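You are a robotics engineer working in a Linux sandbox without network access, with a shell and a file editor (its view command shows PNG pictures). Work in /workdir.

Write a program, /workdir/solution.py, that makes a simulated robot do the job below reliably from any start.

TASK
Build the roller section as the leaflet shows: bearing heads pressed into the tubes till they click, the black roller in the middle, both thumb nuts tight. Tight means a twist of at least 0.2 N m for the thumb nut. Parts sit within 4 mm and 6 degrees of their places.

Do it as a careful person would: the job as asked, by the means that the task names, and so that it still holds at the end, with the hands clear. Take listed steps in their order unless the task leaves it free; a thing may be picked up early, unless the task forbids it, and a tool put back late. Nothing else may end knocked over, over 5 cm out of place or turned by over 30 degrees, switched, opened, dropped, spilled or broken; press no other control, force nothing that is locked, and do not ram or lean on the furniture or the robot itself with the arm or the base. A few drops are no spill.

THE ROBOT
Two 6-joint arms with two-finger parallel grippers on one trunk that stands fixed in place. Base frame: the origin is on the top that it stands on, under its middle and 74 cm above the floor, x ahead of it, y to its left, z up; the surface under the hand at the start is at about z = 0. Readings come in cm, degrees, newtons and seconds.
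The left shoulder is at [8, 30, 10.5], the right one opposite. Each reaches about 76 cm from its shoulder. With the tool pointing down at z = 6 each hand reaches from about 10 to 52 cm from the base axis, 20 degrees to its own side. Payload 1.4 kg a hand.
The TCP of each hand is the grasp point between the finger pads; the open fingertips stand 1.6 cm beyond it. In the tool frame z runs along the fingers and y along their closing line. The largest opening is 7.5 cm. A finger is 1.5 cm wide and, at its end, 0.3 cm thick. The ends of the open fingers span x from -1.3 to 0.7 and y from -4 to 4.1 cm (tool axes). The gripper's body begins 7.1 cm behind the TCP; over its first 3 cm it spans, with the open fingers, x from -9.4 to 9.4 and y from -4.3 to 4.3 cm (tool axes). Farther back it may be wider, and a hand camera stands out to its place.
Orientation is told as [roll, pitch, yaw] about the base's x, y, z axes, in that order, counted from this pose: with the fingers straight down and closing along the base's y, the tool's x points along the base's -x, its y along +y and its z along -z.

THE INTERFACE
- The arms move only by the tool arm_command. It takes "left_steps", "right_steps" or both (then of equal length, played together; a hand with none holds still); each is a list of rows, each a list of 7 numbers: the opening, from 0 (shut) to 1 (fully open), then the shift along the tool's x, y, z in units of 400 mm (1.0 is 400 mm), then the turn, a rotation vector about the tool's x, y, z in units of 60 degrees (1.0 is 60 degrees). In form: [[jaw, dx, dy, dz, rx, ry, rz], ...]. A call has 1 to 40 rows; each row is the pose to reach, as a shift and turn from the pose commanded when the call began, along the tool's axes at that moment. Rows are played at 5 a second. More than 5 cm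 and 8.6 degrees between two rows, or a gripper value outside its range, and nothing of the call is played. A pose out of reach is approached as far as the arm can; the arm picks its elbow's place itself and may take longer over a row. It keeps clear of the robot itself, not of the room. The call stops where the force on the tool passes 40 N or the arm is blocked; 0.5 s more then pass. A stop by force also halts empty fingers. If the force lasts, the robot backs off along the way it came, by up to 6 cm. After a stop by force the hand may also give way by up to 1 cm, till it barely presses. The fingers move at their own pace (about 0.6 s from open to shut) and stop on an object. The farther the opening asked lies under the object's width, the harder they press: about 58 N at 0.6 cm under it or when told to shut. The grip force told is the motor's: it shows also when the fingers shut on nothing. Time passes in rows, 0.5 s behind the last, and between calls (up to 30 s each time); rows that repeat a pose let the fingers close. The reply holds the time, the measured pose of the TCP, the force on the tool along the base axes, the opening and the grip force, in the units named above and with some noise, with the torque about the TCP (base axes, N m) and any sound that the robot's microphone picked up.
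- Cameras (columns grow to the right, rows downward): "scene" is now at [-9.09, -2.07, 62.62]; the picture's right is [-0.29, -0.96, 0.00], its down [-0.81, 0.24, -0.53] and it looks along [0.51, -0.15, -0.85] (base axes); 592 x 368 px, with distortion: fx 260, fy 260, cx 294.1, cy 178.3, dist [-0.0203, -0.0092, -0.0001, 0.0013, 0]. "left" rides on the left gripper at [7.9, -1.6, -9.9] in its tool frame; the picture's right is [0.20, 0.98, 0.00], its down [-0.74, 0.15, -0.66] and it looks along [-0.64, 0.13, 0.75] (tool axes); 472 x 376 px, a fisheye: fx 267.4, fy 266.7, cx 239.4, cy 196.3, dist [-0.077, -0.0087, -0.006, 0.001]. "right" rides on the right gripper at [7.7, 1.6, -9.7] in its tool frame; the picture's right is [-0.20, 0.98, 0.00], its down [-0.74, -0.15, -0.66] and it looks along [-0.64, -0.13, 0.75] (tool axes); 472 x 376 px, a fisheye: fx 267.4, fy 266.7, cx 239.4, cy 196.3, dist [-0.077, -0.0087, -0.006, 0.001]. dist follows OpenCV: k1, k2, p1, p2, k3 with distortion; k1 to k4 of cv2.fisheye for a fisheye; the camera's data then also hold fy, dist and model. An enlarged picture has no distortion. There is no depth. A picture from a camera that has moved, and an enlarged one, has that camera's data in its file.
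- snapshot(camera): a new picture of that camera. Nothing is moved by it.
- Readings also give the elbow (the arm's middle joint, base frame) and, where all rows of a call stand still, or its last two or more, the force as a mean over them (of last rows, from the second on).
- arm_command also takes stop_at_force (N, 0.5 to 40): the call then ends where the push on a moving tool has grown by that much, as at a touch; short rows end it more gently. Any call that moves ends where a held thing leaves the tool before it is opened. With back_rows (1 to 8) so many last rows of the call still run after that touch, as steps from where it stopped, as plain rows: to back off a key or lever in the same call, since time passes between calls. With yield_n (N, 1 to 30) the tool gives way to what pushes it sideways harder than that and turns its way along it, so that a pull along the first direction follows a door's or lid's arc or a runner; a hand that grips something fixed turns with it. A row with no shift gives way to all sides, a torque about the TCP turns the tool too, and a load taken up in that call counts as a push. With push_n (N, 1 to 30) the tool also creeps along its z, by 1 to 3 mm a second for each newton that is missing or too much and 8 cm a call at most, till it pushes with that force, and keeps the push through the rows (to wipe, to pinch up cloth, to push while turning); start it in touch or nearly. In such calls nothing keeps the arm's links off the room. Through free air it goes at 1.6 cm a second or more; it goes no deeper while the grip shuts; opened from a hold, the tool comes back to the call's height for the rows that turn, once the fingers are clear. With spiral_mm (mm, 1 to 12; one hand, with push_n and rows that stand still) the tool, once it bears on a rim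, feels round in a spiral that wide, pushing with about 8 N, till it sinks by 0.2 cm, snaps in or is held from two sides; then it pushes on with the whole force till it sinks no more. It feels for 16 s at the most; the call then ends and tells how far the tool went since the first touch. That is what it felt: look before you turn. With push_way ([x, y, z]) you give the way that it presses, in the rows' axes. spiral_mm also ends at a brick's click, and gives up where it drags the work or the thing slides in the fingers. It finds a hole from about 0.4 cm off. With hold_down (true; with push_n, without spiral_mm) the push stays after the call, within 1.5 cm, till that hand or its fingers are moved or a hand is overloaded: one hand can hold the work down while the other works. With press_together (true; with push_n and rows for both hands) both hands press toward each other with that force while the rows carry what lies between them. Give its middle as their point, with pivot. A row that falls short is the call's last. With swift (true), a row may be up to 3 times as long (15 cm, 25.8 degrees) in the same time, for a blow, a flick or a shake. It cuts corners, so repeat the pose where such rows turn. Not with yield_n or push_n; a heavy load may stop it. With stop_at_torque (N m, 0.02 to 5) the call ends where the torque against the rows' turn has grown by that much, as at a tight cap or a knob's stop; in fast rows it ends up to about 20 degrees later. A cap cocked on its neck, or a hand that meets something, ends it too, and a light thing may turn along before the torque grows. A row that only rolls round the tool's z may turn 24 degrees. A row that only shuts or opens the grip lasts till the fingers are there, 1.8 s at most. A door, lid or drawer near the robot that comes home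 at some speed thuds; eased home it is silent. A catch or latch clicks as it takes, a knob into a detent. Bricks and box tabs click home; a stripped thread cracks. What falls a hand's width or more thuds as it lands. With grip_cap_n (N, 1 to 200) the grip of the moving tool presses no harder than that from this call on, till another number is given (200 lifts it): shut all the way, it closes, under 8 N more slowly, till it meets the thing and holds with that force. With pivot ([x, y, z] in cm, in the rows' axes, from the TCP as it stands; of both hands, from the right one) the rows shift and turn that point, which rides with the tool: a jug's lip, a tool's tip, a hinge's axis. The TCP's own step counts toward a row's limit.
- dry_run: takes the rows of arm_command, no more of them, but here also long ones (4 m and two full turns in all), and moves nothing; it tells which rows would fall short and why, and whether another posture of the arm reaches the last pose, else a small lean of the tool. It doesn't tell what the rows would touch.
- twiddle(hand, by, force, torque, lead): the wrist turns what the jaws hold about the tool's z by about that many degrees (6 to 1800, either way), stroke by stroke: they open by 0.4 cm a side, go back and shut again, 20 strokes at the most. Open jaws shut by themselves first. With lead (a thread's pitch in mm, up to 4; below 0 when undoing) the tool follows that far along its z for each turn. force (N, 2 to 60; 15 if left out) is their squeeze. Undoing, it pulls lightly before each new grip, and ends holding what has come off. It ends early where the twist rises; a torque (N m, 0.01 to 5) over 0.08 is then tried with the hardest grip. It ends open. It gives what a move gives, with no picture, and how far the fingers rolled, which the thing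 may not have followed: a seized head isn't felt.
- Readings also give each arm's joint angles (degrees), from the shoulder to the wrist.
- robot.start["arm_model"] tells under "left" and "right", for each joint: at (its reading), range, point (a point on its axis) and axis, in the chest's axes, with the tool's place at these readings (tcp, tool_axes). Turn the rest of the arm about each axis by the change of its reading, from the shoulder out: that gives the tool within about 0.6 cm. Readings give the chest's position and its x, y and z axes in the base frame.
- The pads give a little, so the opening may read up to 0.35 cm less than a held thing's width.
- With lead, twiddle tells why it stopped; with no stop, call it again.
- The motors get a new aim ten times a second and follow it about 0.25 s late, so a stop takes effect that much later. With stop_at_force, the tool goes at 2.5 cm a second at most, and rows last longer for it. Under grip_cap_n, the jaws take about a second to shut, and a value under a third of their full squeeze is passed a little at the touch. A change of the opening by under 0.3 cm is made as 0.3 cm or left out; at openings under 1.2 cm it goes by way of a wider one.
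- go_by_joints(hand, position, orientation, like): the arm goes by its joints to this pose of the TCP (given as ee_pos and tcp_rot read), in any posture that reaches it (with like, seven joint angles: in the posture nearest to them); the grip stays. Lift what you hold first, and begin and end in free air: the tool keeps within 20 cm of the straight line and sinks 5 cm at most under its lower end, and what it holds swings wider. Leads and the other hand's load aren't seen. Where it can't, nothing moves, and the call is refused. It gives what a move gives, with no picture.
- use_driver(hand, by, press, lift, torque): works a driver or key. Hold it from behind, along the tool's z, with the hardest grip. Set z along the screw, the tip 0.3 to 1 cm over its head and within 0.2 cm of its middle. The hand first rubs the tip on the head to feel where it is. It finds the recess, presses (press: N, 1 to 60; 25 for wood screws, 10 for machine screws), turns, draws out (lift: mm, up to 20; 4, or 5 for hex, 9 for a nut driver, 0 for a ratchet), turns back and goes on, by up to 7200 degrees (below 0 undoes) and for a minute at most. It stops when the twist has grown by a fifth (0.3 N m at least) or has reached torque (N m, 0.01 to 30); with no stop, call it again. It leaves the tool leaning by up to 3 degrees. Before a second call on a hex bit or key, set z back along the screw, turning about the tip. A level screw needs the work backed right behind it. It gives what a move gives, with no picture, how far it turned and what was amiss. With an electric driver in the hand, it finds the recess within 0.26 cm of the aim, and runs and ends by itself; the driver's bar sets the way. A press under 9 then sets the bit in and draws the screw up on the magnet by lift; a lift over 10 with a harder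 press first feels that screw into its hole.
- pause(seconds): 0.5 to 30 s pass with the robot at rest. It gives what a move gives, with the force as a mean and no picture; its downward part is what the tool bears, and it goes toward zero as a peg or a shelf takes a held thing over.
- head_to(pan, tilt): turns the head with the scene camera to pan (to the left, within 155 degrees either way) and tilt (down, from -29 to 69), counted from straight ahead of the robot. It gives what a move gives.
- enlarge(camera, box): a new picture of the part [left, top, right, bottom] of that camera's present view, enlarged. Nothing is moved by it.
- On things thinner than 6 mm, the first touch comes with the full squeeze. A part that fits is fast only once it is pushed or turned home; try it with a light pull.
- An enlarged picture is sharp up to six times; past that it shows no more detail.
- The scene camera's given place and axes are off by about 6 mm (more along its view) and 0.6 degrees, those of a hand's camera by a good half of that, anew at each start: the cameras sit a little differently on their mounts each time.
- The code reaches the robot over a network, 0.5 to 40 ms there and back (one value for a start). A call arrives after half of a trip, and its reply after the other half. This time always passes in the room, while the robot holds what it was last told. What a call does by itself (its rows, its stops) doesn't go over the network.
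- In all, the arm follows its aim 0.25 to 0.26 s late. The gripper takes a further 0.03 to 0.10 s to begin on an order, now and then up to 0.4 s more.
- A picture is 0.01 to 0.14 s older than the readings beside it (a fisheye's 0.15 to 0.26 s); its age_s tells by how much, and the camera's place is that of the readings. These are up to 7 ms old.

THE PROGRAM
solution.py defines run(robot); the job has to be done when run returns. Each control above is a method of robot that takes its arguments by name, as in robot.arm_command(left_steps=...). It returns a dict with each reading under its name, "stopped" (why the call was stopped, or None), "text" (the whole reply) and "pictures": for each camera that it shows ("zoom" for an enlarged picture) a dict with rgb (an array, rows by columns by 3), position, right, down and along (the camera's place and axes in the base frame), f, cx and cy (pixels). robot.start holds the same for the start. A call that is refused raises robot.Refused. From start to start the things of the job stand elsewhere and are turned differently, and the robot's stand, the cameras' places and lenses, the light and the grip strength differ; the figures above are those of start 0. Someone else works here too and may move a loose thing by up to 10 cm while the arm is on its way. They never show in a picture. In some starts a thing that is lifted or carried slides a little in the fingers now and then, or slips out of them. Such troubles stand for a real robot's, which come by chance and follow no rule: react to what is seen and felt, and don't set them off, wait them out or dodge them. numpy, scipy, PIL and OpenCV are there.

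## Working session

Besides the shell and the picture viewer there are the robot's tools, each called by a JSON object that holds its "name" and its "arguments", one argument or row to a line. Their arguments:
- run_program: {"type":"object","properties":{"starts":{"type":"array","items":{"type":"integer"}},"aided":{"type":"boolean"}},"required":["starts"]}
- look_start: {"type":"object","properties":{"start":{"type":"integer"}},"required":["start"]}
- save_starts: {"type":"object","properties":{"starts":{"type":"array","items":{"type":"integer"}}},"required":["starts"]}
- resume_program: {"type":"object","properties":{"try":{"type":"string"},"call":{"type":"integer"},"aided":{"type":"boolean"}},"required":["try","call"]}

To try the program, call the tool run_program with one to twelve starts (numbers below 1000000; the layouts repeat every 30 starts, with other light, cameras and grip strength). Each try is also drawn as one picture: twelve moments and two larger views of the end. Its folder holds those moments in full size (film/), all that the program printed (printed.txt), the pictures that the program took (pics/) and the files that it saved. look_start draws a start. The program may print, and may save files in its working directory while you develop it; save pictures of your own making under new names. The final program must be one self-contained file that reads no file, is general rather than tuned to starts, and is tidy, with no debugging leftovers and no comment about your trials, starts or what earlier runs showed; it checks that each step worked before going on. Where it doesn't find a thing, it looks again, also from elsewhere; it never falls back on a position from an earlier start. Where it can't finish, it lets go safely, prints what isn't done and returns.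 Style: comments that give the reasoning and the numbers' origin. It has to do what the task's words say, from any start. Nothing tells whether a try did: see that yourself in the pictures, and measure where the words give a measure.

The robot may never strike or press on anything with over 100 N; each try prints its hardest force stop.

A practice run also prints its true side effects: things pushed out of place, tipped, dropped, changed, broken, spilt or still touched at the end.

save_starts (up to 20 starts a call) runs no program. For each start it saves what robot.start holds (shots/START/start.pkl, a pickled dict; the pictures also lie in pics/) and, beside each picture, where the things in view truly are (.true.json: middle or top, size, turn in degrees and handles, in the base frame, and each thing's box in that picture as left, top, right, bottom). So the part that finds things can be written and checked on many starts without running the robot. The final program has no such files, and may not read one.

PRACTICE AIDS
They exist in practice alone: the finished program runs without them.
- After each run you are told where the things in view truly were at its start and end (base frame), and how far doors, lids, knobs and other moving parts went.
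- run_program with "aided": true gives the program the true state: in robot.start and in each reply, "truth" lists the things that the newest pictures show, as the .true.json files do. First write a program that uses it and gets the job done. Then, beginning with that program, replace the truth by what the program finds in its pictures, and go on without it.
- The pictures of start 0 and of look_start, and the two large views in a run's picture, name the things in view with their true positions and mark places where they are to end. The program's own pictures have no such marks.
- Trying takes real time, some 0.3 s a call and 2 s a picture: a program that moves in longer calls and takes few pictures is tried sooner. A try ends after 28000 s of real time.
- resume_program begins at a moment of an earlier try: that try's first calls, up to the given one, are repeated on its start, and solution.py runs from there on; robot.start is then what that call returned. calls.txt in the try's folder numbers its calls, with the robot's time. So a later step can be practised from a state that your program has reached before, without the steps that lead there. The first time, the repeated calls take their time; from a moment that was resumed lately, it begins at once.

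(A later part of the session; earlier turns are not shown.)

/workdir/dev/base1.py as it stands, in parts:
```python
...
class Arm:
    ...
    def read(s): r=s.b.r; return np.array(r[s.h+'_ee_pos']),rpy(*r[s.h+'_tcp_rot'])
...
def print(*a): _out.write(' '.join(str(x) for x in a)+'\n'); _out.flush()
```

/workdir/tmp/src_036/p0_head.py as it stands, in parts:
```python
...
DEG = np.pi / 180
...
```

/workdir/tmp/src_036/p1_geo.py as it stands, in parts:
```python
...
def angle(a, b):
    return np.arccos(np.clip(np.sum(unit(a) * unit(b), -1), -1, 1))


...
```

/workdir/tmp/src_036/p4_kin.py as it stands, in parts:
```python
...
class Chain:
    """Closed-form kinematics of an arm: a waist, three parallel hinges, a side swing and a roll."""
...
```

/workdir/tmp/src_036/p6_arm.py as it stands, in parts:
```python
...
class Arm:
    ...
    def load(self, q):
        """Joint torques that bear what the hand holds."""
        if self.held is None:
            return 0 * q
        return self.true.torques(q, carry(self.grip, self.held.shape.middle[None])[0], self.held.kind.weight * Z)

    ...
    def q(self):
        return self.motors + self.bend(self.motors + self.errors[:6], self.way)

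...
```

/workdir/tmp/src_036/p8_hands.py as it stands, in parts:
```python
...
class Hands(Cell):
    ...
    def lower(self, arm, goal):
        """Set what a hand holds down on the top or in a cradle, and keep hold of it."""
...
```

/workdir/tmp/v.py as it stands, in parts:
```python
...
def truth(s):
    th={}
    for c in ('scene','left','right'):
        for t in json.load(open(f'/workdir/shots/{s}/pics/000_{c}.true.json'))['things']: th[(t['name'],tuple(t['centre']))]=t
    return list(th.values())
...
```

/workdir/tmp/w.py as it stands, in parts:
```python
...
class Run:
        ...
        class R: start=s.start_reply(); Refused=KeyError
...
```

```bash
cd /workdir; for f in tmp/w.py tmp/s1.py tmp/s2.py tmp/p1.py tmp/p2.py tmp/ed1.py mk.sh mkfinal.py; do echo "=== $f"; cat $f; done; ls dev; cat dev/dbg.py
```

```text
=== tmp/w.py
import sys,pickle,json,time,glob
for f in sorted(glob.glob('/workdir/src/p[0-9]*.py')): exec(compile(open(f).read(),f,'exec'))
src=open('/workdir/tmp/v.py').read(); exec(src[src.index('np.set_print'):])
def note(*a): print(*[f'{x:.2f}' if isinstance(x,(float,np.floating)) else x for x in a])
class Run:
    def __init__(s,name):
        s.dir=glob.glob(f'/workdir/runs/{name}*')[0] if not glob.glob(f'/workdir/runs/{name}') else f'/workdir/runs/{name}'; d=pickle.load(open(s.dir+'/dbg.pkl','rb')); s.__dict__.update(d); s.start=int(s.dir.split('start')[1].split('_')[0])
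    def picture(s,i):
        p=dict(s.views[i][0]); n=p['rgb']
        f=s.dir+'/'+n if isinstance(n,str) else sorted((f for f in glob.glob(f'{s.dir}/pics/*.png') if '/000_' not in f),key=lambda f:int(f.split('/')[-1].split('_')[0]))[n-1]
        p['rgb']=cv2.imread(f)[...,::-1].copy(); return p
    def view(s,i): return View(s.picture(i),*s.views[i][1:])
    def start_reply(s):
        r=dict(s.log[0][2]); r['pictures']={c:dict(p,rgb=np.zeros(p['rgb'],np.uint8)) for c,p in r['pictures'].items()}; return r
    def cell(s):
        class R: start=s.start_reply(); Refused=KeyError
        return Cell(R)
    def shape(s,n): return eval(n)
    def show(s,f,size=450,**k):
        v=s.view(f['view']); return overlay(v,[(s.shape(f['shape']),f['T'])],others=[O(s.shape(n),T) for n,T in f['others'] if n],size=size,label=f"{f['n']} {f['shape']} {f['edges']:.2f} {f['colour']:.2f} {f['count']}",**k)
def tiles_of(d,first=0,n=8):
    fs=sorted(glob.glob(d+'/pics/*_zoom.png'),key=lambda f:int(f.split('/')[-1].split('_')[0]))[first:first+n]
    return [dict(json.load(open(f[:-3]+'json')),rgb=cv2.imread(f)[...,::-1].copy()) for f in fs]
def surveys(names):
    for name in names:
        d=f'/workdir/runs/{name}'; t=tiles_of(d); R=Run(name); yield R.start,View(stitched(t),camera_pose(t[0]),R.views[0][2])
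SURVEYS=['013_start0','013_start2','013_start8','013_start14','013_start17','013_start18','012_start13']

def ASM(n): return Assembly([(FRAME,pose())]+[st[1:] for st in STEPS[:n]])
import re
def run_surveys(R):
    """(view index, last call before, steps done, frame pose)"""
    txt=open(R.dir+'/out.txt').read(); done=[(int(a),int(b)) for a,b in re.findall(r"\[(\d+)\|\d+\] CHECKPOINT done (\d)",txt)]
    fr=re.findall(r"\[(\d+)\|\d+\] frame [\d.]+ \[(.*?)\] \[(.*?)\]",txt); calls=[]; k=0
    for i,(n,a,r) in enumerate(R.log):
        if n=='enlarge' and a['camera']=='scene':
            k+=1
            if k%8==0: calls.append(i)
    idx=[i for i,v in enumerate(R.views) if isinstance(v[0]['rgb'],str)]; out=[]
    for i,n in zip(idx,calls):
        f=[f for f in fr if int(f[0])<=n]; p,x=(np.array(a.split(),float) for a in f[-1][1:])
        out.append((i,n,max([0]+[b for a,b in done if a<n]),pose(p*(1,1,0),np.arctan2(x[1],x[0])*Z)))
    return out
=== tmp/s1.py
exec(open('/workdir/tmp/w.py').read())
def first_survey(name,k=0):
    d=f'/workdir/runs/{name}'; s=int(name.split('start')[1]); t=tiles_of(d,8*k)
    class R: start=pickle.load(open(f'/workdir/shots/{s%30}/start.pkl','rb')); Refused=KeyError
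    c=Job(R)
    for a in c.arms: a.motors=a.aim=np.array([105*a.side,15,-5,62,0,0])*DEG
    c.scene=camera_pose(t[0]); pic=stitched(t)
    c.survey=lambda: View(pic,c.scene,c.balls())
    return c,s%30
def true_error(thing,T=None):
    m=carry(thing.T if T is None else T,thing.shape.middle[None])[0]
    t=min([t for t in truth(S) if 'size' in t and 'board' not in t['name']],key=lambda t:norm(np.array(t['centre'])-m))
    return f"{t['name']} {(m-t['centre']).round(1)}"
def checkpoint(*a): pass
if __name__=='__main__' and sys.argv[0].endswith('s1.py'):
    for name in sys.argv[1:]:
        c,S=first_survey(name); print(name); c.take_stock(); v=c.survey()
        cv2.imwrite('/workdir/tmp/m.png',overlay(v,[(t.shape,t.T) for t in c.things],crop=False,size=1600))
=== tmp/s2.py
import sys; NAME=sys.argv[1]; seed=int(sys.argv[2]); sys.argv=['x']
exec(open('/workdir/tmp/s1.py').read())
RANDOM=np.random.default_rng(seed)
c,S=first_survey(NAME)
_find=find; _mm=match_map
def match_map(view,shape,*a):
    sc=_mm(view,shape,*a)
    if shape in (STEEL[0],LEAFLET_FOOT,BLOCK):
        best=np.float32(sc.max(0)); peaks=np.argwhere((best >= cv2.dilate(best, np.ones((7, 7)))) & (best > .5))
        for i,j in peaks[np.argsort(-best[tuple(peaks.T)])][:24]: print('   peak',GRID[i,j],round(float(best[i,j]),2),sc[:,i,j].argmax())
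        if shape is STEEL[0]:
            im=cv2.applyColorMap(np.uint8(np.clip(best/1.2,0,1)*255)[::-1,::-1],cv2.COLORMAP_JET); im=cv2.resize(im,None,fx=2.4,fy=2.4)
            p=cv2.resize(np.uint8(view.colours['pale'])*255,(im.shape[1],im.shape[1]*view.rgb.shape[0]//view.rgb.shape[1]))
            cv2.imwrite('/workdir/tmp/m.png',np.vstack([im,np.dstack([p]*3)]))
    return sc
def find(view,shape,*a):
    r=_find(view,shape,*a)
    if shape is LEAFLET_FOOT: print('leaflet',[(round(t.score,2),t.T[:3,3]) for t in r])
    return r
c.take_stock()
=== tmp/p1.py
exec(open('/workdir/tmp/w.py').read())
import io
def load(path):
    class U(pickle.Unpickler):
        def persistent_load(s,k): return None if k=='robot' else eval(k)
        def find_class(s,m,n): return globals()[n] if isinstance(globals().get(n),type) and not m.startswith(('numpy','scipy')) else super().find_class(m,n)
    return U(open(path,'rb')).load()
for _k,_l in (('STEEL',STEEL),('BLACK',BLACK)):
    for _i,_s in enumerate(_l): _s.key=f'{_k}[{_i}]'
def true_error(*a): return ''
=== tmp/p2.py
exec(open('/workdir/tmp/p1.py').read())
for name in sys.argv[1:]:
    R=Run(name); cks=sorted(glob.glob(R.dir+'/ck*.pkl'),key=lambda f:int(f.split('ck')[-1][:-4])); c=load(cks[1]); c.reply=dict(c.reply)
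    i=[i for i,v in enumerate(R.views) if isinstance(v[0]['rgb'],str)][0]; v=R.view(i); v.T=c.scene; c.map_top(v)
    tube=min(c.all_of(STEEL[0]),key=lambda t:t.T[0,3]); print(name,c.frame.T[:2,3])
    for sh in STEEL[:2]:
        tube.shape=sh; t=time.time(); stand,press=c.plan_press(tube)
        k,T=c.rate(c.left,tube,stand); b=k.argmin(); tl=T[b]@tube.kind.grasps.poses[b]
        k2,T2=c.rate(c.right,tube,press,KINDS[HEAD].grasps); b2=k2.argmin(); tr=T2[b2]@KINDS[HEAD].grasps.poses[b2]
        print('    ',press.poses[0][:3,3],'L %.1f'%k[b],tl[:3,2],tl[2,3].round(1),'R %.1f'%k2[b2],tr[:3,2],'cpu %.0f'%(time.time()-t))
=== tmp/ed1.py
import re
def sub(f,a,b,n=1):
    p=f'/workdir/src/{f}'; s=open(p).read(); assert s.count(a)>=1,(f,a); assert n==0 or s.count(a)==n,(f,a,s.count(a)); open(p,'w').write(s.replace(a,b))
=== mk.sh
#!/bin/bash
# mk.sh main.py [checkpoint.pkl] : development build
cd /workdir; cat src/p[0-9]*.py "$1" > solution.py
if [ -n "$2" ]; then python -c "
import base64,zlib,sys; print('RESUME=',base64.b64encode(zlib.compress(open('$2','rb').read())))" >> solution.py; fi
cat dev/dbg.py >> solution.py; python -m py_compile solution.py; wc -l solution.py
=== mkfinal.py
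"""Joins src/p*.py into solution.py, leaving out the development logging."""
import ast, glob, re
text = ''.join(open(f).read() for f in sorted(glob.glob('/workdir/src/p[0-9]*.py')))
lines, drop = text.split('\n'), set()
for node in ast.walk(ast.parse(text)):
    if isinstance(node, ast.Expr) and isinstance(node.value, ast.Call) and getattr(node.value.func, 'id', '') in ('note', 'checkpoint'):
        drop |= set(range(node.lineno - 1, node.end_lineno))
drop |= {i for i, l in enumerate(lines) if l.strip().startswith('before = (nut.T - tip)')}
text = '\n'.join(l for i, l in enumerate(lines) if i not in drop).rstrip() + '\n'
ast.parse(text)
assert not re.search(r'\bnote\(|checkpoint|true_error', text)
open('/workdir/solution.py', 'w').write(text)
print(text.count('\n'), 'lines, longest', max(map(len, text.split('\n'))))
base0.py
base1.py
cam.py
dbg.py
e1.py
e2.py
e3.py
e4.py
e5.py
e6.py
kin.py
x0.py
x1.py
x10.py
x11.py
x12.py
x2.py
x3.py
x4.py
x5.py
x6.py
x7.py
x8.py
x9.py
# ---- development only
import pickle as _pk, time as _tm, traceback as _tb
np.set_printoptions(precision=2,suppress=True,linewidth=220)
_out=open('out.txt','w'); _S={'t':0,'n':0,'truth':None,'p':0}; _LOG=[]; _VIEWS=[]; _FITS=[]
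def note(*a):
    _out.write(f"[{_S['n']}|{_S['t']:.0f}] "+' '.join(f'{x:.2f}' if isinstance(x,(float,np.floating)) else str(x) for x in a)+'\n'); _out.flush()
class _Proxy:
    def __init__(s,robot): s._r=robot; s.start=robot.start; s.Refused=robot.Refused; _LOG.append(('start',{},_strip(robot.start))); _S['truth']=robot.start.get('truth')
    def __getattr__(s,name):
        def f(**k):
            _S['n']+=1
            try: r=getattr(s._r,name)(**k)
            except s.Refused as e:
                note('REFUSED',name,str(e)[:300]); _LOG.append((name,k,{'refused':str(e)})); raise
            _S['t']=r.get('time_s',_S['t']); _S['truth']=r.get('truth',_S['truth']); _LOG.append((name,k,_strip(r)))
            ex=[l for l in r['text'].split('\n') if l and not l.startswith(('left_','right_','time_s','chest','head pan')) and 'joints allow a turn' not in l]
            _S['p']+=len(r.get('pictures') or {})
            if name not in('snapshot','enlarge') and ex and not (len(ex)==1 and len(ex[0])<0): note('  >',name,' / '.join(ex)[:400])
            return r
        return f
def _strip(r): return {k:({c:{a:(b.shape if a=='rgb' else b) for a,b in p.items()} for c,p in v.items()} if k=='pictures' else v) for k,v in r.items()}
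_vi=View.__init__
def _vinit(s,picture,T,balls=np.zeros((0,4))):
    _vi(s,picture,T,balls); s.id=len(_VIEWS); p=dict(picture)
    if 'position' not in p: cv2.imwrite(f'survey{s.id}.png',p['rgb'][...,::-1]); p['rgb']=f'survey{s.id}.png'
    else: p['rgb']=_S['p']
    _VIEWS.append((p,T,balls.astype(np.float32)))
View.__init__=_vinit
for _k,_l in (('STEEL',STEEL),('BLACK',BLACK)):
    for _i,_s in enumerate(_l): _s.key=f'{_k}[{_i}]'
for _k in ('FRAME','HEAD','GUIDE','NUT','BOARD','BLOCK','STUD_END','LEAFLET','LEAFLET_FOOT'): globals()[_k].key=_k
def true_of(thing,T=None):
    m=carry(thing.T if T is None else T,thing.shape.middle[None])[0]; n={'steel tube':'steel','black tube':'rubber'}.get(thing.kind.name,thing.kind.name) if thing.kind else 'roller frame'
    c=[t for t in _S['truth'] or [] if n in t['name'] and 'centre' in t]
    return (min(c,key=lambda t:norm(np.array(t['centre'])-m)),m) if c else (None,m)
def true_error(thing,T=None):
    t,m=true_of(thing,T)
    return '' if t is None else f"err{(m-t['centre']).round(2)} t{t['tilt']}"
class _P(_pk.Pickler):
    def persistent_id(s,o):
        if isinstance(o,Shape) and hasattr(o,'key'): return o.key
        if isinstance(o,_Proxy): return 'robot'
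def checkpoint(job,label=''):
    r=job.reply; job.reply={k:v for k,v in r.items() if k!='pictures'}; note('CHECKPOINT',label)
    with open(f"ck{_S['n']}.pkl",'wb') as f: _P(f).dump(job)
    job.reply=r
def restore(robot,blob):
    import io,base64,zlib
    class U(_pk.Unpickler):
        def persistent_load(s,k): return robot if k=='robot' else eval(k)
        def find_class(s,m,n): return globals()[n] if isinstance(globals().get(n),type) and not m.startswith(('numpy','scipy')) else super().find_class(m,n)
    return U(io.BytesIO(zlib.decompress(base64.b64decode(blob)))).load()
import sys as _sys,types as _ty
_m=_sys.modules['_sol']=_ty.ModuleType('_sol')
for _k,_v in list(globals().items()):
    if isinstance(_v,type) and _v.__module__==globals().get('__name__','builtins'): _v.__module__='_sol'; setattr(_m,_k,_v)
def _name(shape):
    if isinstance(shape,Assembly): return f'ASM({len(shape.parts)-1})'
    return getattr(shape,'key',None) or next((k for k,v in globals().items() if v is shape),None)
_fit=fit
def fit(view,shape,guess,cov,others=(),search=True):
    s=_fit(view,shape,guess,cov,others,search)
    if isinstance(_VIEWS[view.id][0]['rgb'],int): _FITS.append(dict(view=view.id,n=_S['n'],shape=_name(shape),guess=guess,cov=cov,others=[(_name(o.shape),o.T) for o in others],T=s.T,edges=s.edges,colour=2*(s.score-s.edges),count=s.count,search=search))
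    return s
_EXTRA={'follow':[]}
_follow=Arm.follow
def _f(s,path,pace=1.,force=0*Z):
    w0=s.way.copy(); _follow(s,path,pace,force); q=s.q()
    _EXTRA['follow'].append(dict(n=_S['n'],hand=s.hand,q0=path[0],goal=path[-1],q=q,way=s.way.copy(),way0=w0,burden=s.burden(q),load=s.load(q),lag=s.aim-s.motors,trim=s.trim.copy(),pace=pace,force=force,sure=s.aim_sure,
        held=s.held.name if s.held else '',miss=gap(s.true.forward(q),s.true.forward(path[-1])),last=path[-1]-refined(path)[-4:][0],by=_sys._getframe(1).f_code.co_name))
Arm.follow=_f
RESUME=globals().get('RESUME')
_run=run
def run(robot):
    t=_tm.time()
    try: _run(_Proxy(robot))
    except BaseException: note(_tb.format_exc()); print(_tb.format_exc()[-600:])
    finally:
        note('real',_tm.time()-t,'cpu',_tm.process_time()); _pk.dump(dict(log=_LOG,views=_VIEWS,fits=_FITS,extra=_EXTRA),open('dbg.pkl','wb'))
```

```bash
cd /workdir; cat tmp/fake.py; ls shots/23 shots/23/pics; ls runs | head -120 | tr '\n' ' '
```

```text
exec(open('/workdir/tmp/w.py').read())
import traceback
VERB=len(sys.argv)==2; LOG=[]
_note=note
def note(*a):
    if a[0] in("pick","hover","hand over","plans","strokes","prod"): LOG.append(a)
    if VERB and 'settle' not in str(a[0]) and 'sight' not in str(a[0]): _note(f'[{F.t:.0f}]',*a)
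def true_error(*a): return ''
def checkpoint(*a): pass
class Fake:
    Refused=KeyError
    def __init__(s,start):
        s.start=start; s.r=dict(start,stopped=None,text=''); s.t=0; s.n=0
    def put(s,a,q):
        T=a.read.forward(q); s.r=dict(s.r); s.r[a.hand+'_ee_pos']=T[:3,3]; s.r[a.hand+'_tcp_rot']=Rotation.from_matrix(T[:3,:3]*(-1,1,-1)).as_euler('xyz',degrees=True); s.r['heard']=''
    def arm_command(s,left_steps=None,right_steps=None,**k):
        a=c.left if left_steps else c.right; rows=np.array(left_steps or right_steps); s.t+=.5+.2*len(rows); s.n+=1
        T=a.read.forward(a.aim)@pose(rows[-1,1:4]*40,rows[-1,4:]*60*DEG); q=a.read.backward(T); q=q-a.load(q)/STIFFNESS
        if not s.pushing: s.put(a,q)
        w=rows[-1,0]*OPEN; s.r[a.hand+'_grip_width']=w if w>0 else s.w.get(a.hand,0)-.15 if a.held or sys._getframe(3).f_code.co_name=='jaws' else 0
        if s.pushing: s.r=dict(s.r,heard='snap')
        return s.r
    pushing=False; w={}
    def go_by_joints(s,**k): return s.r
    def pause(s,seconds): s.t+=1; return s.r
FRICTION*=0; LOAD_FRICTION*=0; SAG*=0; PLAY[:]=1e-7
_take=Hands.take
def take(s,arm,thing,grasp,width): F.w[arm.hand]=width; _take(s,arm,thing,grasp,width)
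Hands.take=take
_push=Arm.push
def push(s,*a,**k):
    F.pushing=True; r=_push(s,*a,**k); F.pushing=False; return r
Arm.push=push
Cell.sight=lambda s,view,thing,cov,enough=0: Sight(thing.T,cov,1,1,99)
def lay_nut(s,shape,seat):
    tip = s.frame.T @ shifted(seat, (STUD_TOP - GUIDE_TOP) * Z)
    goal = Goal(tip @ KINDS[shape].turns, s.arms, 1.6, off_upright(6))
    arm = s.fetch(s.handiest(shape, goal), goal); T=s.hover(arm, goal); LOG.append(('pick',arm.hand,'deg',0,angle(arm.tool()[:3,2],-Z)/DEG))
    s.press_on(arm,shifted(T,-.6*Z),T,shape.ends); return arm
Job.lay_nut=lay_nut
def stroke(s,arm,path,drags):
    arm.follow(path[:3]); s.held=None; return 2,True
Job.stroke=stroke
_ps=Job.plan_strokes
def ps(s,nut,T,arms):
    for a in arms: F.w[a.hand]=2.62
    return _ps(s,nut,T,arms)
Job.plan_strokes=ps
def look(s,arm,box=None): F.t+=1; return 1
Cell.look=look
def build(s):
    global c,F
    F=Fake(pickle.load(open(f'/workdir/shots/{s}/start.pkl','rb'))); c=Job(F); th=[]
    for a in c.arms: a.true.foot=nudged(a.read.foot,np.array([.5,0,0,0,-1*DEG,0]))
    for t in truth(s):
        if 'size' not in t: continue
        sh,T=tpose(t)
        if sh is None or any(x.shape is sh and norm(x.T[:3,3]-T[:3,3])<1 for x in th): continue
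        if t['tilt']>5 and sh in(HEAD,NUT,GUIDE):
            m=np.array(t['centre']); ax=Z if sh is not GUIDE or t['tilt']<45 else None
            axis=spin(Z,RANDOM.uniform(0,6.3))[:3,0] if sh is not GUIDE else T[:3,2] if t['tilt']>45 else T[:3,1]
            T=pose(m)@spin(axis,t['tilt']*DEG)@pose(-m)@T
        th.append(Thing(sh,T))
    c.frame=[t for t in th if t.shape is FRAME][0]
    if c.frame.T[:3,0]@(1,-.3,0)<0: c.frame.T=c.frame.T@spin(Z,np.pi)
    B=[t for t in th if t.shape is BLACK[0]][0].T[:3,3]*(1,1,0); o=B-(29.9,14,0)
    th=[t for t in th if t.shape is not BOARD]+[Thing(BOARD,pose(o+(37.3,19.8,0))),Thing(BOARD,pose(o+(37.5,-35.5,0))),Thing(BLOCK,pose(o+(43,28,1.2))),Thing(LEAFLET,pose(o+(54.8,-8,0),LEAFLET_LEAN*DEG*Y))]
    c.things=th; c.missing=[]; c.leaflet=th.pop(); [c.note_cradle(t) for t in th if t.shape in(STEEL[0],BLACK[0])]
    inv=pickle.load(open('/workdir/tmp/inv0.pkl','rb')); c.clutter=[Cloud(b+np.r_[o,0]) for b in inv['clutter']]
    g=np.array([(x,y,0,9.) for x in range(8,50,2) for y in range(-40,40,2)]); c.bare=g
    for a in c.arms: F.put(a,np.array([105*a.side,15,-5,62,0,0])*DEG); a.aim=np.array([105*a.side,15,-5,62,0,0])*DEG
    c.call('pause',seconds=1); return c
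def brief():
    o=[]
    for a in LOG:
        if a[0]=='prod': o.append(f'P{a[1][0].upper()}{a[2]:.1f}'); continue
        if a[0]=='strokes': o.append(f'@{a[1][0].upper()}{a[2]:.0f}/{a[3]:.0f}'); continue
        o.append('|' if a[0]=='plans' else f"{dict(pick='^',hover='v').get(a[0],'>>')}{a[1][0].upper()}{a[2].split()[-1][0]}{a[4] if a[0]=='pick' else a[3]:.0f}")
    LOG.clear(); return ' '.join(o)
for s in map(int,sys.argv[1:]):
    c=build(s); t=time.time()
    try:
        while c.done<7:
            c.next_step(); LOG.append(('plans',))
            for a in c.arms: a.park()
        e='ok'
    except Setback as x: e='SETBACK '+str(x)
    except Exception: e=traceback.format_exc()[-900:]
    print(s,e,f'sim {F.t:.0f} cpu {time.time()-t:.0f} mem {__import__("resource").getrusage(0).ru_maxrss>>10}',brief(),flush=True)
shots/23:
pics
start.pkl

shots/23/pics:
000_left.json
000_left.png
000_left.true.json
000_right.json
000_right.png
000_right.true.json
000_scene.json
000_scene.png
000_scene.true.json
002_start1 003_start0 004_start0 005_start0 006_start0 007_start0 007_start11 007_start5 008_start0 009_start0 009_start5 010_start0 011_start0 012_start0 012_start13 013_start0 013_start14 013_start17 013_start18 013_start2 013_start8 014_start0 015_start0 015_start1 016_start0 017_start0 018_start0 019_start0 019_start11 019_start6 020_start0 021_start0 022_start0 023_start0 024_start0 025_start0 026_start0 027_start0 027_start13 027_start14 027_start17 027_start18 027_start2 027_start5 027_start8 028_start1 028_start10 028_start11 028_start12 028_start15 028_start16 028_start19 028_start3 028_start4 028_start6 028_start7 028_start9 029_start1 029_start10 029_start11 029_start16 029_start3 029_start7 030_start30 030_start31 030_start33 030_start34 030_start36 030_start40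 030_start41 030_start44 030_start46 030_start48 031_start44 032_start32 032_start35 032_start37 032_start38 032_start39 032_start42 032_start43 032_start45 032_start47 032_start49 033_start43 034_start60 034_start61 034_start63 034_start64 034_start66 034_start70 034_start71 034_start74 034_start76 034_start78 035_start66 035_start68 035_start74 035_start75 035_start78 036_start100 036_start91 037_start20 037_start21 037_start22 037_start23 037_start24 037_start25 037_start26 037_start27 037_start28 037_start29 
```

```bash
cd /workdir; cat > tmp/t1.py <<'E'
exec(open('/workdir/tmp/w.py').read())
for s in range(30):
    tr=truth(s); f=[t for t in tr if 'frame' in t['name']][0]
    b=[t for t in tr if 'rubber' in t['name']]
    l=[t for t in tr if 'leaf' in t['name'].lower()]
    st=pickle.load(open(f'/workdir/shots/{s}/start.pkl','rb'))
    print(s,np.round(f['centre'],1),f.get('turn'),[np.round(x['centre'],1).tolist() for x in b],[np.round(x.get('centre',x.get('top')),1).tolist() for x in l],np.round(st['pictures']['scene']['position'],1), st['head pan, tilt'] if 'head pan, tilt' in st else '')
print(set(t['name'] for t in tr))
E
OMP_NUM_THREADS=1 python tmp/t1.py; cat tmp/v.py | head -60
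```

```text
0 [39.2 -6.9  4.4] None [[29.9, 14.0, 3.7]] [] [-9.1 -2.1 62.6] [-16.7, 57.8]
1 [ 31.8 -12.8   4.4] None [[26.2, 8.2, 3.7]] [] [-8.7 -2.5 63.2] [-19.0, 53.5]
2 [38.6 -9.   4.4] None [[29.7, 15.0, 3.7]] [] [-8.2 -2.  63.6] [-14.6, 50.2]
3 [34.3 -4.5  4.4] None [[26.0, 19.7, 3.7]] [] [-8.7 -1.4 62.8] [-10.5, 56.4]
4 [37.9 -7.1  4.4] None [[29.6, 16.1, 3.7]] [] [-8.6 -1.8 63.1] [-13.2, 54.2]
5 [38.2 -6.   4.4] None [[29.8, 14.1, 3.7]] [] [-7.7  0.3 64. ] [2.0, 47.5]
6 [28.5 -6.9  4.4] None [[24.8, 14.0, 3.7]] [] [-9.  -1.6 62.6] [-12.5, 57.7]
7 [35.5 -7.8  4.4] None [[29.8, 14.0, 3.7]] [] [-8.7 -1.  62.7] [-8.0, 56.9]
8 [ 31.5 -13.    4.4] None [[25.9, 9.1, 3.7]] [] [-8.6 -2.8 63.4] [-20.5, 51.7]
9 [33.5 -0.8  4.4] None [[26.3, 24.2, 3.7]] [] [-8.5  0.8 63. ] [6.3, 55.1]
10 [35.  -3.8  4.4] None [[26.2, 20.6, 3.7]] [] [-8.9 -0.4 62.5] [-3.1, 58.8]
11 [34.4 -5.6  4.4] None [[30.2, 15.2, 3.7]] [] [-8.  -1.6 63.7] [-11.1, 49.4]
12 [39.7  1.3  4.4] None [[29.8, 24.6, 3.7]] [] [-9.1 -1.  62.3] [-8.1, 60.2]
13 [37.2 -6.7  4.4] None [[24.5, 15.6, 3.7]] [] [-8.6 -2.  63.2] [-15.4, 53.7]
14 [ 25.7 -12.8   4.4] None [[30.1, 9.4, 3.7]] [] [-9.5 -3.2 62.7] [-26.1, 57.3]
15 [ 28.  -13.2   4.4] None [[30.6, 8.5, 3.7]] [] [-9.3 -1.6 62.3] [-13.8, 60.2]
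16 [34.   2.7  4.4] None [[29.8, 24.0, 3.7]] [] [-8.3  0.6 63.2] [4.3, 53.5]
17 [37.4  8.6  4.4] None [[29.8, 29.0, 3.7]] [] [-7.9  1.  63.7] [7.1, 49.4]
18 [25.9  1.4  4.4] None [[29.8, 24.0, 3.7]] [] [-8.1  1.6 63.6] [11.1, 50.1]
19 [ 36.9 -13.4   4.4] None [[29.8, 10.1, 3.7]] [] [-8.1 -1.1 63.5] [-7.7, 51.1]
20 [39.1  3.7  4.4] None [[29.8, 24.0, 3.7]] [] [-8.3  0.9 63.2] [6.6, 53.4]
21 [39.5 -7.   4.4] None [[30.7, 13.8, 3.7]] [] [-8.8 -1.2 62.7] [-9.8, 57.2]
22 [ 32.2 -11.9   4.4] None [[25.5, 8.5, 3.7]] [] [-8.2 -2.6 63.9] [-18.0, 48.2]
23 [27.2 -6.4  4.4] None [[19.8, 14.0, 3.7]] [] [-8.8 -2.2 62.9] [-16.7, 55.4]
24 [28.6 -2.7  4.4] None [[24.8, 19.0, 3.7]] [] [-9.   0.4 62.4] [3.7, 59.8]
25 [31.2 -3.1  4.4] None [[25.0, 18.1, 3.7]] [] [-9.5  0.5 61.9] [4.7, 63.6]
26 [36.  -5.7  4.4] None [[29.8, 14.0, 3.7]] [] [-7.9 -2.8 64.4] [-18.8, 45.1]
27 [34.3 -4.7  4.4] None [[31.2, 14.6, 3.7]] [] [-8.1  0.4 63.4] [2.7, 52.0]
28 [35.2 -3.2  4.4] None [[26.5, 19.4, 3.7]] [] [-8.2 -1.5 63.5] [-10.6, 51.4]
29 [27.6 -6.7  4.4] None [[20.4, 14.5, 3.7]] [] [-9.1 -1.  62.3] [-8.5, 60.1]
{'tube board', 'rubber roller tube', 'roller frame', 'bearing board', 'steel roller tube', 'bearing head', 'thumb nut', 'side guide'}
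import sys,pickle,json,time,glob
for f in ('p0_head','p1_geo','p2_shapes','p3_vision','p4_kin','p5_find'): exec(open(f'/workdir/src/{f}.py').read())
np.set_printoptions(precision=2,suppress=True,linewidth=200)
def overlay(view,items,crop=True,k=None,others=(),size=470,label=''):
    im=view.rgb[...,::-1].copy()
    pts=[]
    for shape,T in items:
        p,n=view.edges(shape,T,[o for o in others if o.T is not T])
        if len(p)==0: continue
        uv=view.project(T,p); noise=np.hypot(.4,.015*view.scale(T)); m=view.offsets(uv,n,4*noise); pts.append((uv,n,abs(m)<2*noise))
    lo=np.zeros(2,int); hi=view.lens.size
    if crop and pts:
        a=np.vstack([p[0] for p in pts]); c=(a.min(0)+a.max(0))/2; h=(a.max(0)-a.min(0)).max()*.56+4
        lo=np.maximum(c-h,0).astype(int); hi=np.minimum(c+h,hi).astype(int)
    im=im[lo[1]:hi[1],lo[0]:hi[0]]
    k=k or size/max(im.shape[:2])
    im=cv2.resize(im,None,fx=k,fy=k,interpolation=cv2.INTER_CUBIC)
    for uv,n,ok in pts:
        for p,o in zip(uv,ok):
            q=((p-lo+.5)*k-.5)*16
            cv2.circle(im,(int(q[0]),int(q[1])),12,(0,255,0) if o else (0,0,255),-1,cv2.LINE_AA,4)
    cv2.putText(im,label,(3,12),0,.42,(255,0,255),1)
    return im
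def sheet(ims,out='/workdir/tmp/m.png',cols=4):
    h=max(i.shape[0] for i in ims); w=max(i.shape[1] for i in ims); cols=min(cols,len(ims))
    M=np.zeros(((len(ims)+cols-1)//cols*h,cols*w,3),np.uint8)
    for k,i in enumerate(ims): M[k//cols*h:k//cols*h+i.shape[0],k%cols*w:k%cols*w+i.shape[1]]=i
    cv2.imwrite(out,M)
def log(run): return pickle.load(open(glob.glob(f'/workdir/runs/{run}*/log.pkl')[0],'rb'))
def pics(run,cam=None): return [(k,list(r['pictures'].values())[0],r) for n,k,r in log(run) if n in('snapshot','enlarge') and cam in (None,k['camera'])]
def qread(ch,r,h): return ch.backward(ch.tool_reading(r,h))
def drawballs(v,B,im=None):
    im=v.rgb[...,::-1].copy() if im is None else im
    for b in B:
        X_=carry(inverse(v.T),b[None,:3])[0]
        if X_[2]<b[3]+.3: continue
        u=v.lens.pixels(X_); r=b[3]/norm(X_)*v.lens.focal[0]
        cv2.circle(im,(int(u[0]),int(u[1])),int(r+.5),(0,255,255),1)
    return im
def handview(ch,p,r,h):
    r=r['_read']; T=camera_pose(p); q=qread(ch,r,h); B=ch.balls(q,r[h+'_grip_width'])
    return View(p,T,B)
def refine(build,par,free,obs,iters=4,cov=spread(.3,.6)):
    """obs: list of [view,T]; build(par)->Shape"""
    for it in range(iters):
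        sh=build(par); H=np.eye(len(free))/.3**2; g=np.zeros(len(free)); sc=[]
        shs=[build(dict(par,**{k:par[k]+1e-4})) for k in free]
        for o in obs:
            v=o[0]; s=fit(v,sh,o[1],cov,search=it==0); o[1]=T=s.T; sc.append(s.edges)
            eye=(inverse(T)@v.T)[:3,3]
            def raw(s_):
                hid=s_.hides; s_.hides=lambda e,p,**k:np.zeros(len(p),bool); P=s_.outline(eye)[0]; del s_.hides; return P
            P0=raw(sh); P,n=v.edges(sh,T)
            if len(P)<8: continue
            idx=np.argmin(((P[:,None]-P0[None])**2).sum(-1),1)
            u=v.project(T,P); noise=np.hypot(.4,.015*v.scale(T)); w_=noise*(3.5 if it<iters/2 else 2); m=v.offsets(u,n,2*w_)
            w=np.maximum(1-(m/(2*w_))**2,0)**2*min(1,30/len(P))/noise**2
            D=[]
            for s_ in shs:
                Q=raw(s_); D.append(((v.project(T,Q[idx])-u)*n).sum(1)/1e-4 if len(Q)==len(P0) else np.zeros(len(P)))
```

```bash
cd /workdir; OMP_NUM_THREADS=1 python tmp/s1.py 037_start23 2>&1 | tail -30
```

```text
037_start23
frame 1.12 [27.32 -6.42  0.16] [ 0.99 -0.13 -0.  ]
found frame 1.11 [33.36 27.36  2.63] 
found black tube 1.33 [20.03 14.07  3.51] rubber roller tube [ 0.2  0.1 -0.2]
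found steel tube 1.24 [28.06 14.07  3.51] steel roller tube [ 0.3  0.1 -0.2]
found steel tube 1.21 [36.16 14.06  3.44] steel roller tube [ 0.4  0.1 -0.3]
found side guide 1.29 [ 27.92 -40.5    3.2 ] side guide [-0.1  0.2  0.8]
found side guide 1.21 [ 23.81 -48.24   2.78] side guide [ 0.2 -0.1  0.4]
found bearing head 1.20 [ 22.95 -24.27   2.73] bearing head [ 0.4 -0.3 -0.4]
found bearing head 1.20 [ 13.48 -23.06   2.76] bearing head [ 0.2 -0.1  0.1]
found bearing head 1.15 [ 28.57 -33.93   2.75] bearing head [ 0.6 -0.4 -0.4]
found bearing head 1.15 [ 36.78 -26.08   2.56] bearing head [ 0.8 -0.4 -0.5]
found bearing head 1.14 [ 36.73 -33.97   2.71] bearing head [ 0.7 -0.5 -0.4]
found bearing head 1.08 [ 15.92 -34.68   3.18] bearing head [  2.6 -11.7   0.5]
found thumb nut 1.28 [36.15 23.62  1.98] thumb nut [ 0.1  0.  -0.1]
found thumb nut 1.26 [27.37 27.27  2.05] thumb nut [ 0.1 -0.  -0. ]
found frame 1.14 [ 27.74 -35.59   0.83] 
found frame 1.13 [27.81 19.63  0.11] 
```

View /workdir/tmp/m.png

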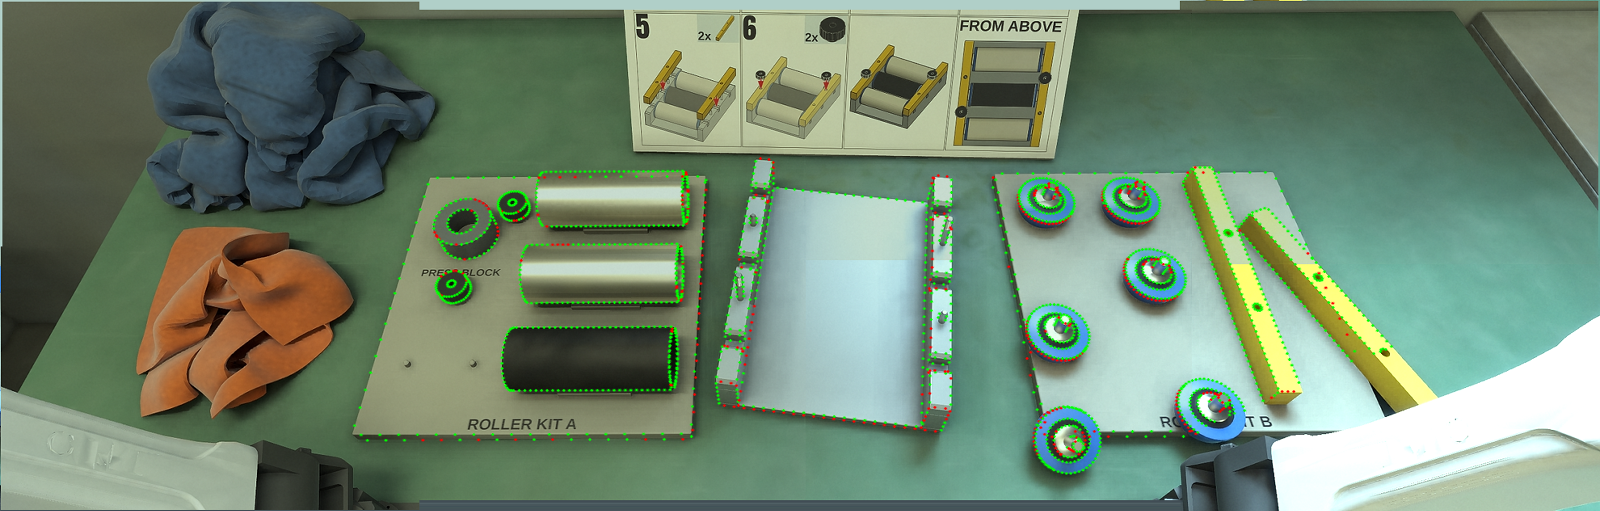

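```bash
cd /workdir; python -c "
import cv2,numpy as np
ims=[cv2.resize(cv2.imread(f'shots/{s}/pics/000_scene.png'),None,fx=1.4,fy=1.4,interpolation=cv2.INTER_CUBIC) for s in (23,29,21,6)]
cv2.imwrite('tmp/m2.png',np.vstack([np.hstack(ims[:2]),np.hstack(ims[2:])]))"
```

```text
(no output)
```

View /workdir/tmp/m2.png

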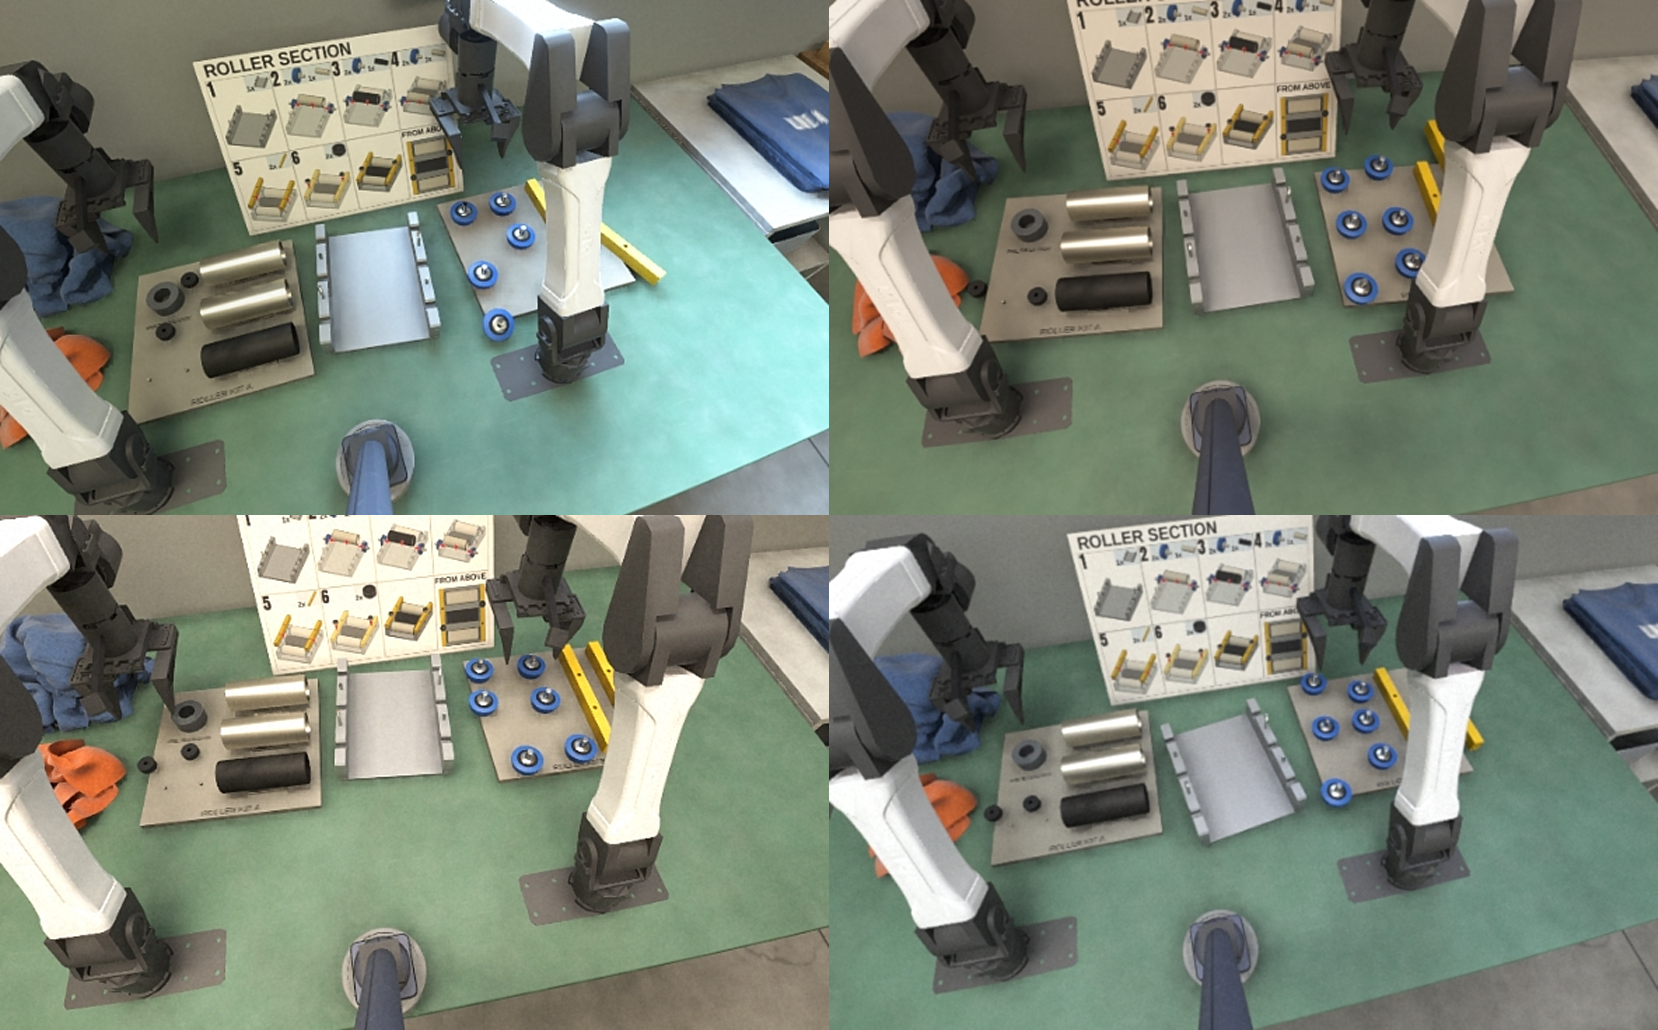

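```bash
cd /workdir; OMP_NUM_THREADS=1 python tmp/s1.py 037_start21 2>&1 | tail -30; cat runs/037_start21/calls.txt | head -20; sed -n 60,200p tmp/v.py
```

```text
037_start21
frame 1.11 [39.49 -6.24  0.78] [ 0.99 -0.1   0.01]
found frame 0.82 [45.33 27.84  2.51] 
found black tube 1.33 [30.67 14.56  4.26] rubber roller tube [-0.   0.8  0.6]
found steel tube 1.25 [46.79 13.92  4.29] steel roller tube [0.2 0.8 0.6]
found steel tube 1.20 [38.75 14.25  4.23] steel roller tube [0.1 0.8 0.5]
found side guide 1.34 [ 37.76 -39.66   3.25] side guide [0.1 0.8 0.9]
found side guide 1.30 [ 37.68 -45.13   3.28] side guide [0.1 0.9 0.9]
found bearing head 1.20 [ 27.03 -26.03   3.01] bearing head [ 0.5  0.4 -0.1]
found bearing head 1.16 [ 27.71 -35.23   3.05] bearing head [ 0.6  0.3 -0.1]
found bearing head 1.15 [ 39.81 -22.25   3.03] bearing head [ 0.8  0.5 -0.1]
found bearing head 1.13 [ 38.64 -33.03   2.93] bearing head [ 0.8  0.3 -0.2]
found bearing head 1.12 [ 47.32 -23.45   3.07] bearing head [ 0.9  0.5 -0. ]
found bearing head 1.11 [ 46.62 -33.03   3.15] bearing head [0.8 0.4 0.1]
found thumb nut 1.22 [37.68 26.86  2.44] thumb nut [0.2 1.  0.3]
found thumb nut 1.21 [36.2  33.43  2.5 ] thumb nut [0.1 0.9 0.4]
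found frame 1.17 [ 37.45 -34.55   1.24] 
found frame 1.10 [38.62 19.79  1.1 ] 
1 1.1 s head_to
2 1.2 s snapshot
3 1.9 s go_by_joints
4 6.3 s arm_command
5 7.0 s go_by_joints
6 11.2 s arm_command
7 11.2 s enlarge
8 11.2 s enlarge
9 11.3 s enlarge
10 11.3 s enlarge
11 11.3 s enlarge
12 11.4 s enlarge
13 11.4 s enlarge
14 11.5 s enlarge
15 46.4 s arm_command
16 47.4 s pause
17 47.5 s snapshot
18 51.0 s arm_command
19 52.0 s pause
20 52.1 s snapshot
                Q=raw(s_); D.append(((v.project(T,Q[idx])-u)*n).sum(1)/1e-4 if len(Q)==len(P0) else np.zeros(len(P)))
            D=np.array(D).T; J=sensitivity(v,T,P,n)
            A=np.linalg.inv(J.T@(w[:,None]*J)+np.linalg.inv(cov)*.1); Bm=J.T@(w[:,None]*D)
            H+=D.T@(w[:,None]*D)-Bm.T@A@Bm; g+=D.T@(w*m)-Bm.T@A@(J.T@(w*m))
        d=np.linalg.solve(H,g)
        for k,x in zip(free,d): par[k]+=1.3*x
        print(it,round(np.mean(sc),3),{k:round(float(par[k]),3) for k in free})
    print('sd',np.sqrt(np.diag(np.linalg.inv(H))).round(3).tolist())
    return par
def truth(s):
    th={}
    for c in ('scene','left','right'):
        for t in json.load(open(f'/workdir/shots/{s}/pics/000_{c}.true.json'))['things']: th[(t['name'],tuple(t['centre']))]=t
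    return list(th.values())
def tpose(t):
    n=t['name']; c=np.array(t['centre']); y=t.get('yaw',0)*DEG
    if n=='roller frame': return FRAME,pose(c*(1,1,0),(0,0,y+90*DEG))
    if n=='bearing head': return HEAD,pose(c-Z*(AXLE_TOP-PLUG)/2)
    if 'roller tube' in n: return (STEEL[0] if 'steel' in n else BLACK[0]),pose(c,(0,0,y))@spin(X,90*DEG)
    if n=='side guide': return GUIDE,pose(c,(0,0,y+90*DEG))@spin(Y,-90*DEG)
    if n=='thumb nut': return NUT,pose(c-Z*.9)
    if 'board' in n: return BOARD,pose(c*(1,1,0),(0,0,y+90*DEG))
    return None,None
class O:
    def __init__(s,shape,T): s.shape,s.T=shape,T
```

View /workdir/tmp/m.png

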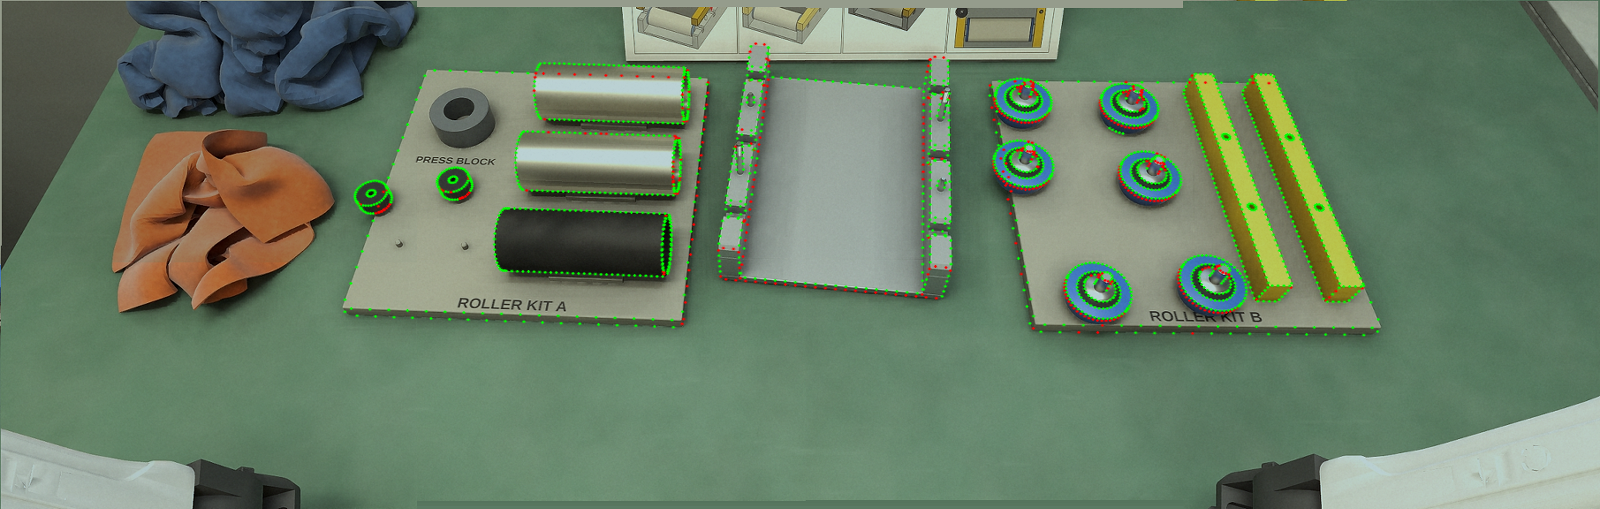

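```bash
cd /workdir; cat > tmp/t2.py <<'E'
exec(open('/workdir/tmp/w.py').read())
st=pickle.load(open('/workdir/shots/0/start.pkl','rb'))
for h in ('left','right'):
    ch=Chain(st,h); print(ch.limits/DEG, ch.links)
    sh,up,fo,la=ch.links[:4]@(1,0,-1j); print(-np.angle(fo/up)/DEG,abs(up),abs(fo))
for d in sorted(glob.glob('/workdir/runs/03[2-5]*')):
    try: R=Run(d.split('/')[-1])
    except Exception as e: continue
    f=R.extra['follow']; q=np.array([x['goal'] for x in f])/DEG
    i=q[:,2].argmin(); print(d[-12:],round(q[i,2],1),f[i]['hand'],f[i]['held'],f[i]['by'],np.percentile(q[:,2],[1,5]).round(0))
E
OMP_NUM_THREADS=1 python tmp/t2.py; cat dev/x12.py | head -30
```

```text
[[-173.  148.]
 [ -88.  118.]
 [ -88.   85.]
 [ -88.   88.]
 [ -88.   88.]
 [-118.  118.]] [[ 2.   -0.   10.5 ]
 [-0.   -0.   26.4 ]
 [24.5   0.    6.  ]
 [ 7.4   0.    0.  ]
 [16.63  0.   -4.39]]
-76.2416122109698 26.399721295776086 25.221446573053928
[[-148.  173.]
 [ -88.  118.]
 [ -88.   85.]
 [ -88.   88.]
 [ -88.   88.]
 [-118.  118.]] [[ 2.    0.   10.5 ]
 [-0.    0.   26.4 ]
 [24.5   0.    6.01]
 [ 7.4  -0.    0.  ]
 [16.63 -0.   -4.4 ]]
-76.23141782768153 26.397873016156918 25.227217438947754
/032_start32 -57.1 left  travel [-42. -26.]
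/032_start35 -53.1 left  travel [-40. -28.]
/032_start37 -50.1 left  travel [-34. -24.]
/032_start38 -58.4 right thumb nut draw_off [-37. -15.]
/032_start39 -48.6 right  travel [-27. -17.]
/032_start42 -48.0 right  travel [-30. -21.]
/032_start43 -54.4 right  draw_off [-43. -39.]
/032_start45 -56.7 left  travel [-36. -24.]
/032_start47 -55.6 right  travel [-33. -32.]
/032_start49 -49.1 right thumb nut draw_off [-40. -20.]
/033_start43 -5.0 left  travel [-5. -5.]
/034_start60 -59.8 left  travel [-43. -35.]
/034_start61 -61.9 right thumb nut draw_off [-31. -17.]
/034_start63 -52.8 left  travel [-38. -22.]
/034_start64 -58.3 left  travel [-34. -20.]
/034_start66 -67.5 right bearing head draw_off [-67. -42.]
/034_start70 -53.1 left  travel [-39. -17.]
/034_start71 -52.7 left  travel [-37. -18.]
/034_start74 -42.6 left  travel [-34. -23.]
/034_start76 -59.8 right  travel [-35. -19.]
/034_start78 -47.7 right  travel [-37. -19.]
/035_start66 -42.8 left  travel [-32. -16.]
/035_start68 -50.8 right thumb nut draw_off [-34. -15.]
/035_start74 -51.5 left  travel [-35. -20.]
/035_start75 -57.7 left  travel [-39. -19.]
/035_start78 -45.0 right  draw_off [-20. -10.]
def run(robot):
    c=restore(robot,RESUME); c.__class__=Job; c.right.opening=0; c.recover_aims(); c.heard=''
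    c.lose(min(c.all_of(STEEL[0]),key=lambda t:t.T[0,3]))
    c.take_stock(); note([ (t.name,t.middle()) for t in c.things],len(c.missing))
    c.missing+=[NUT,HEAD,GUIDE,BLACK[0],STEEL[1],STEEL[2]]; c.take_stock()
```

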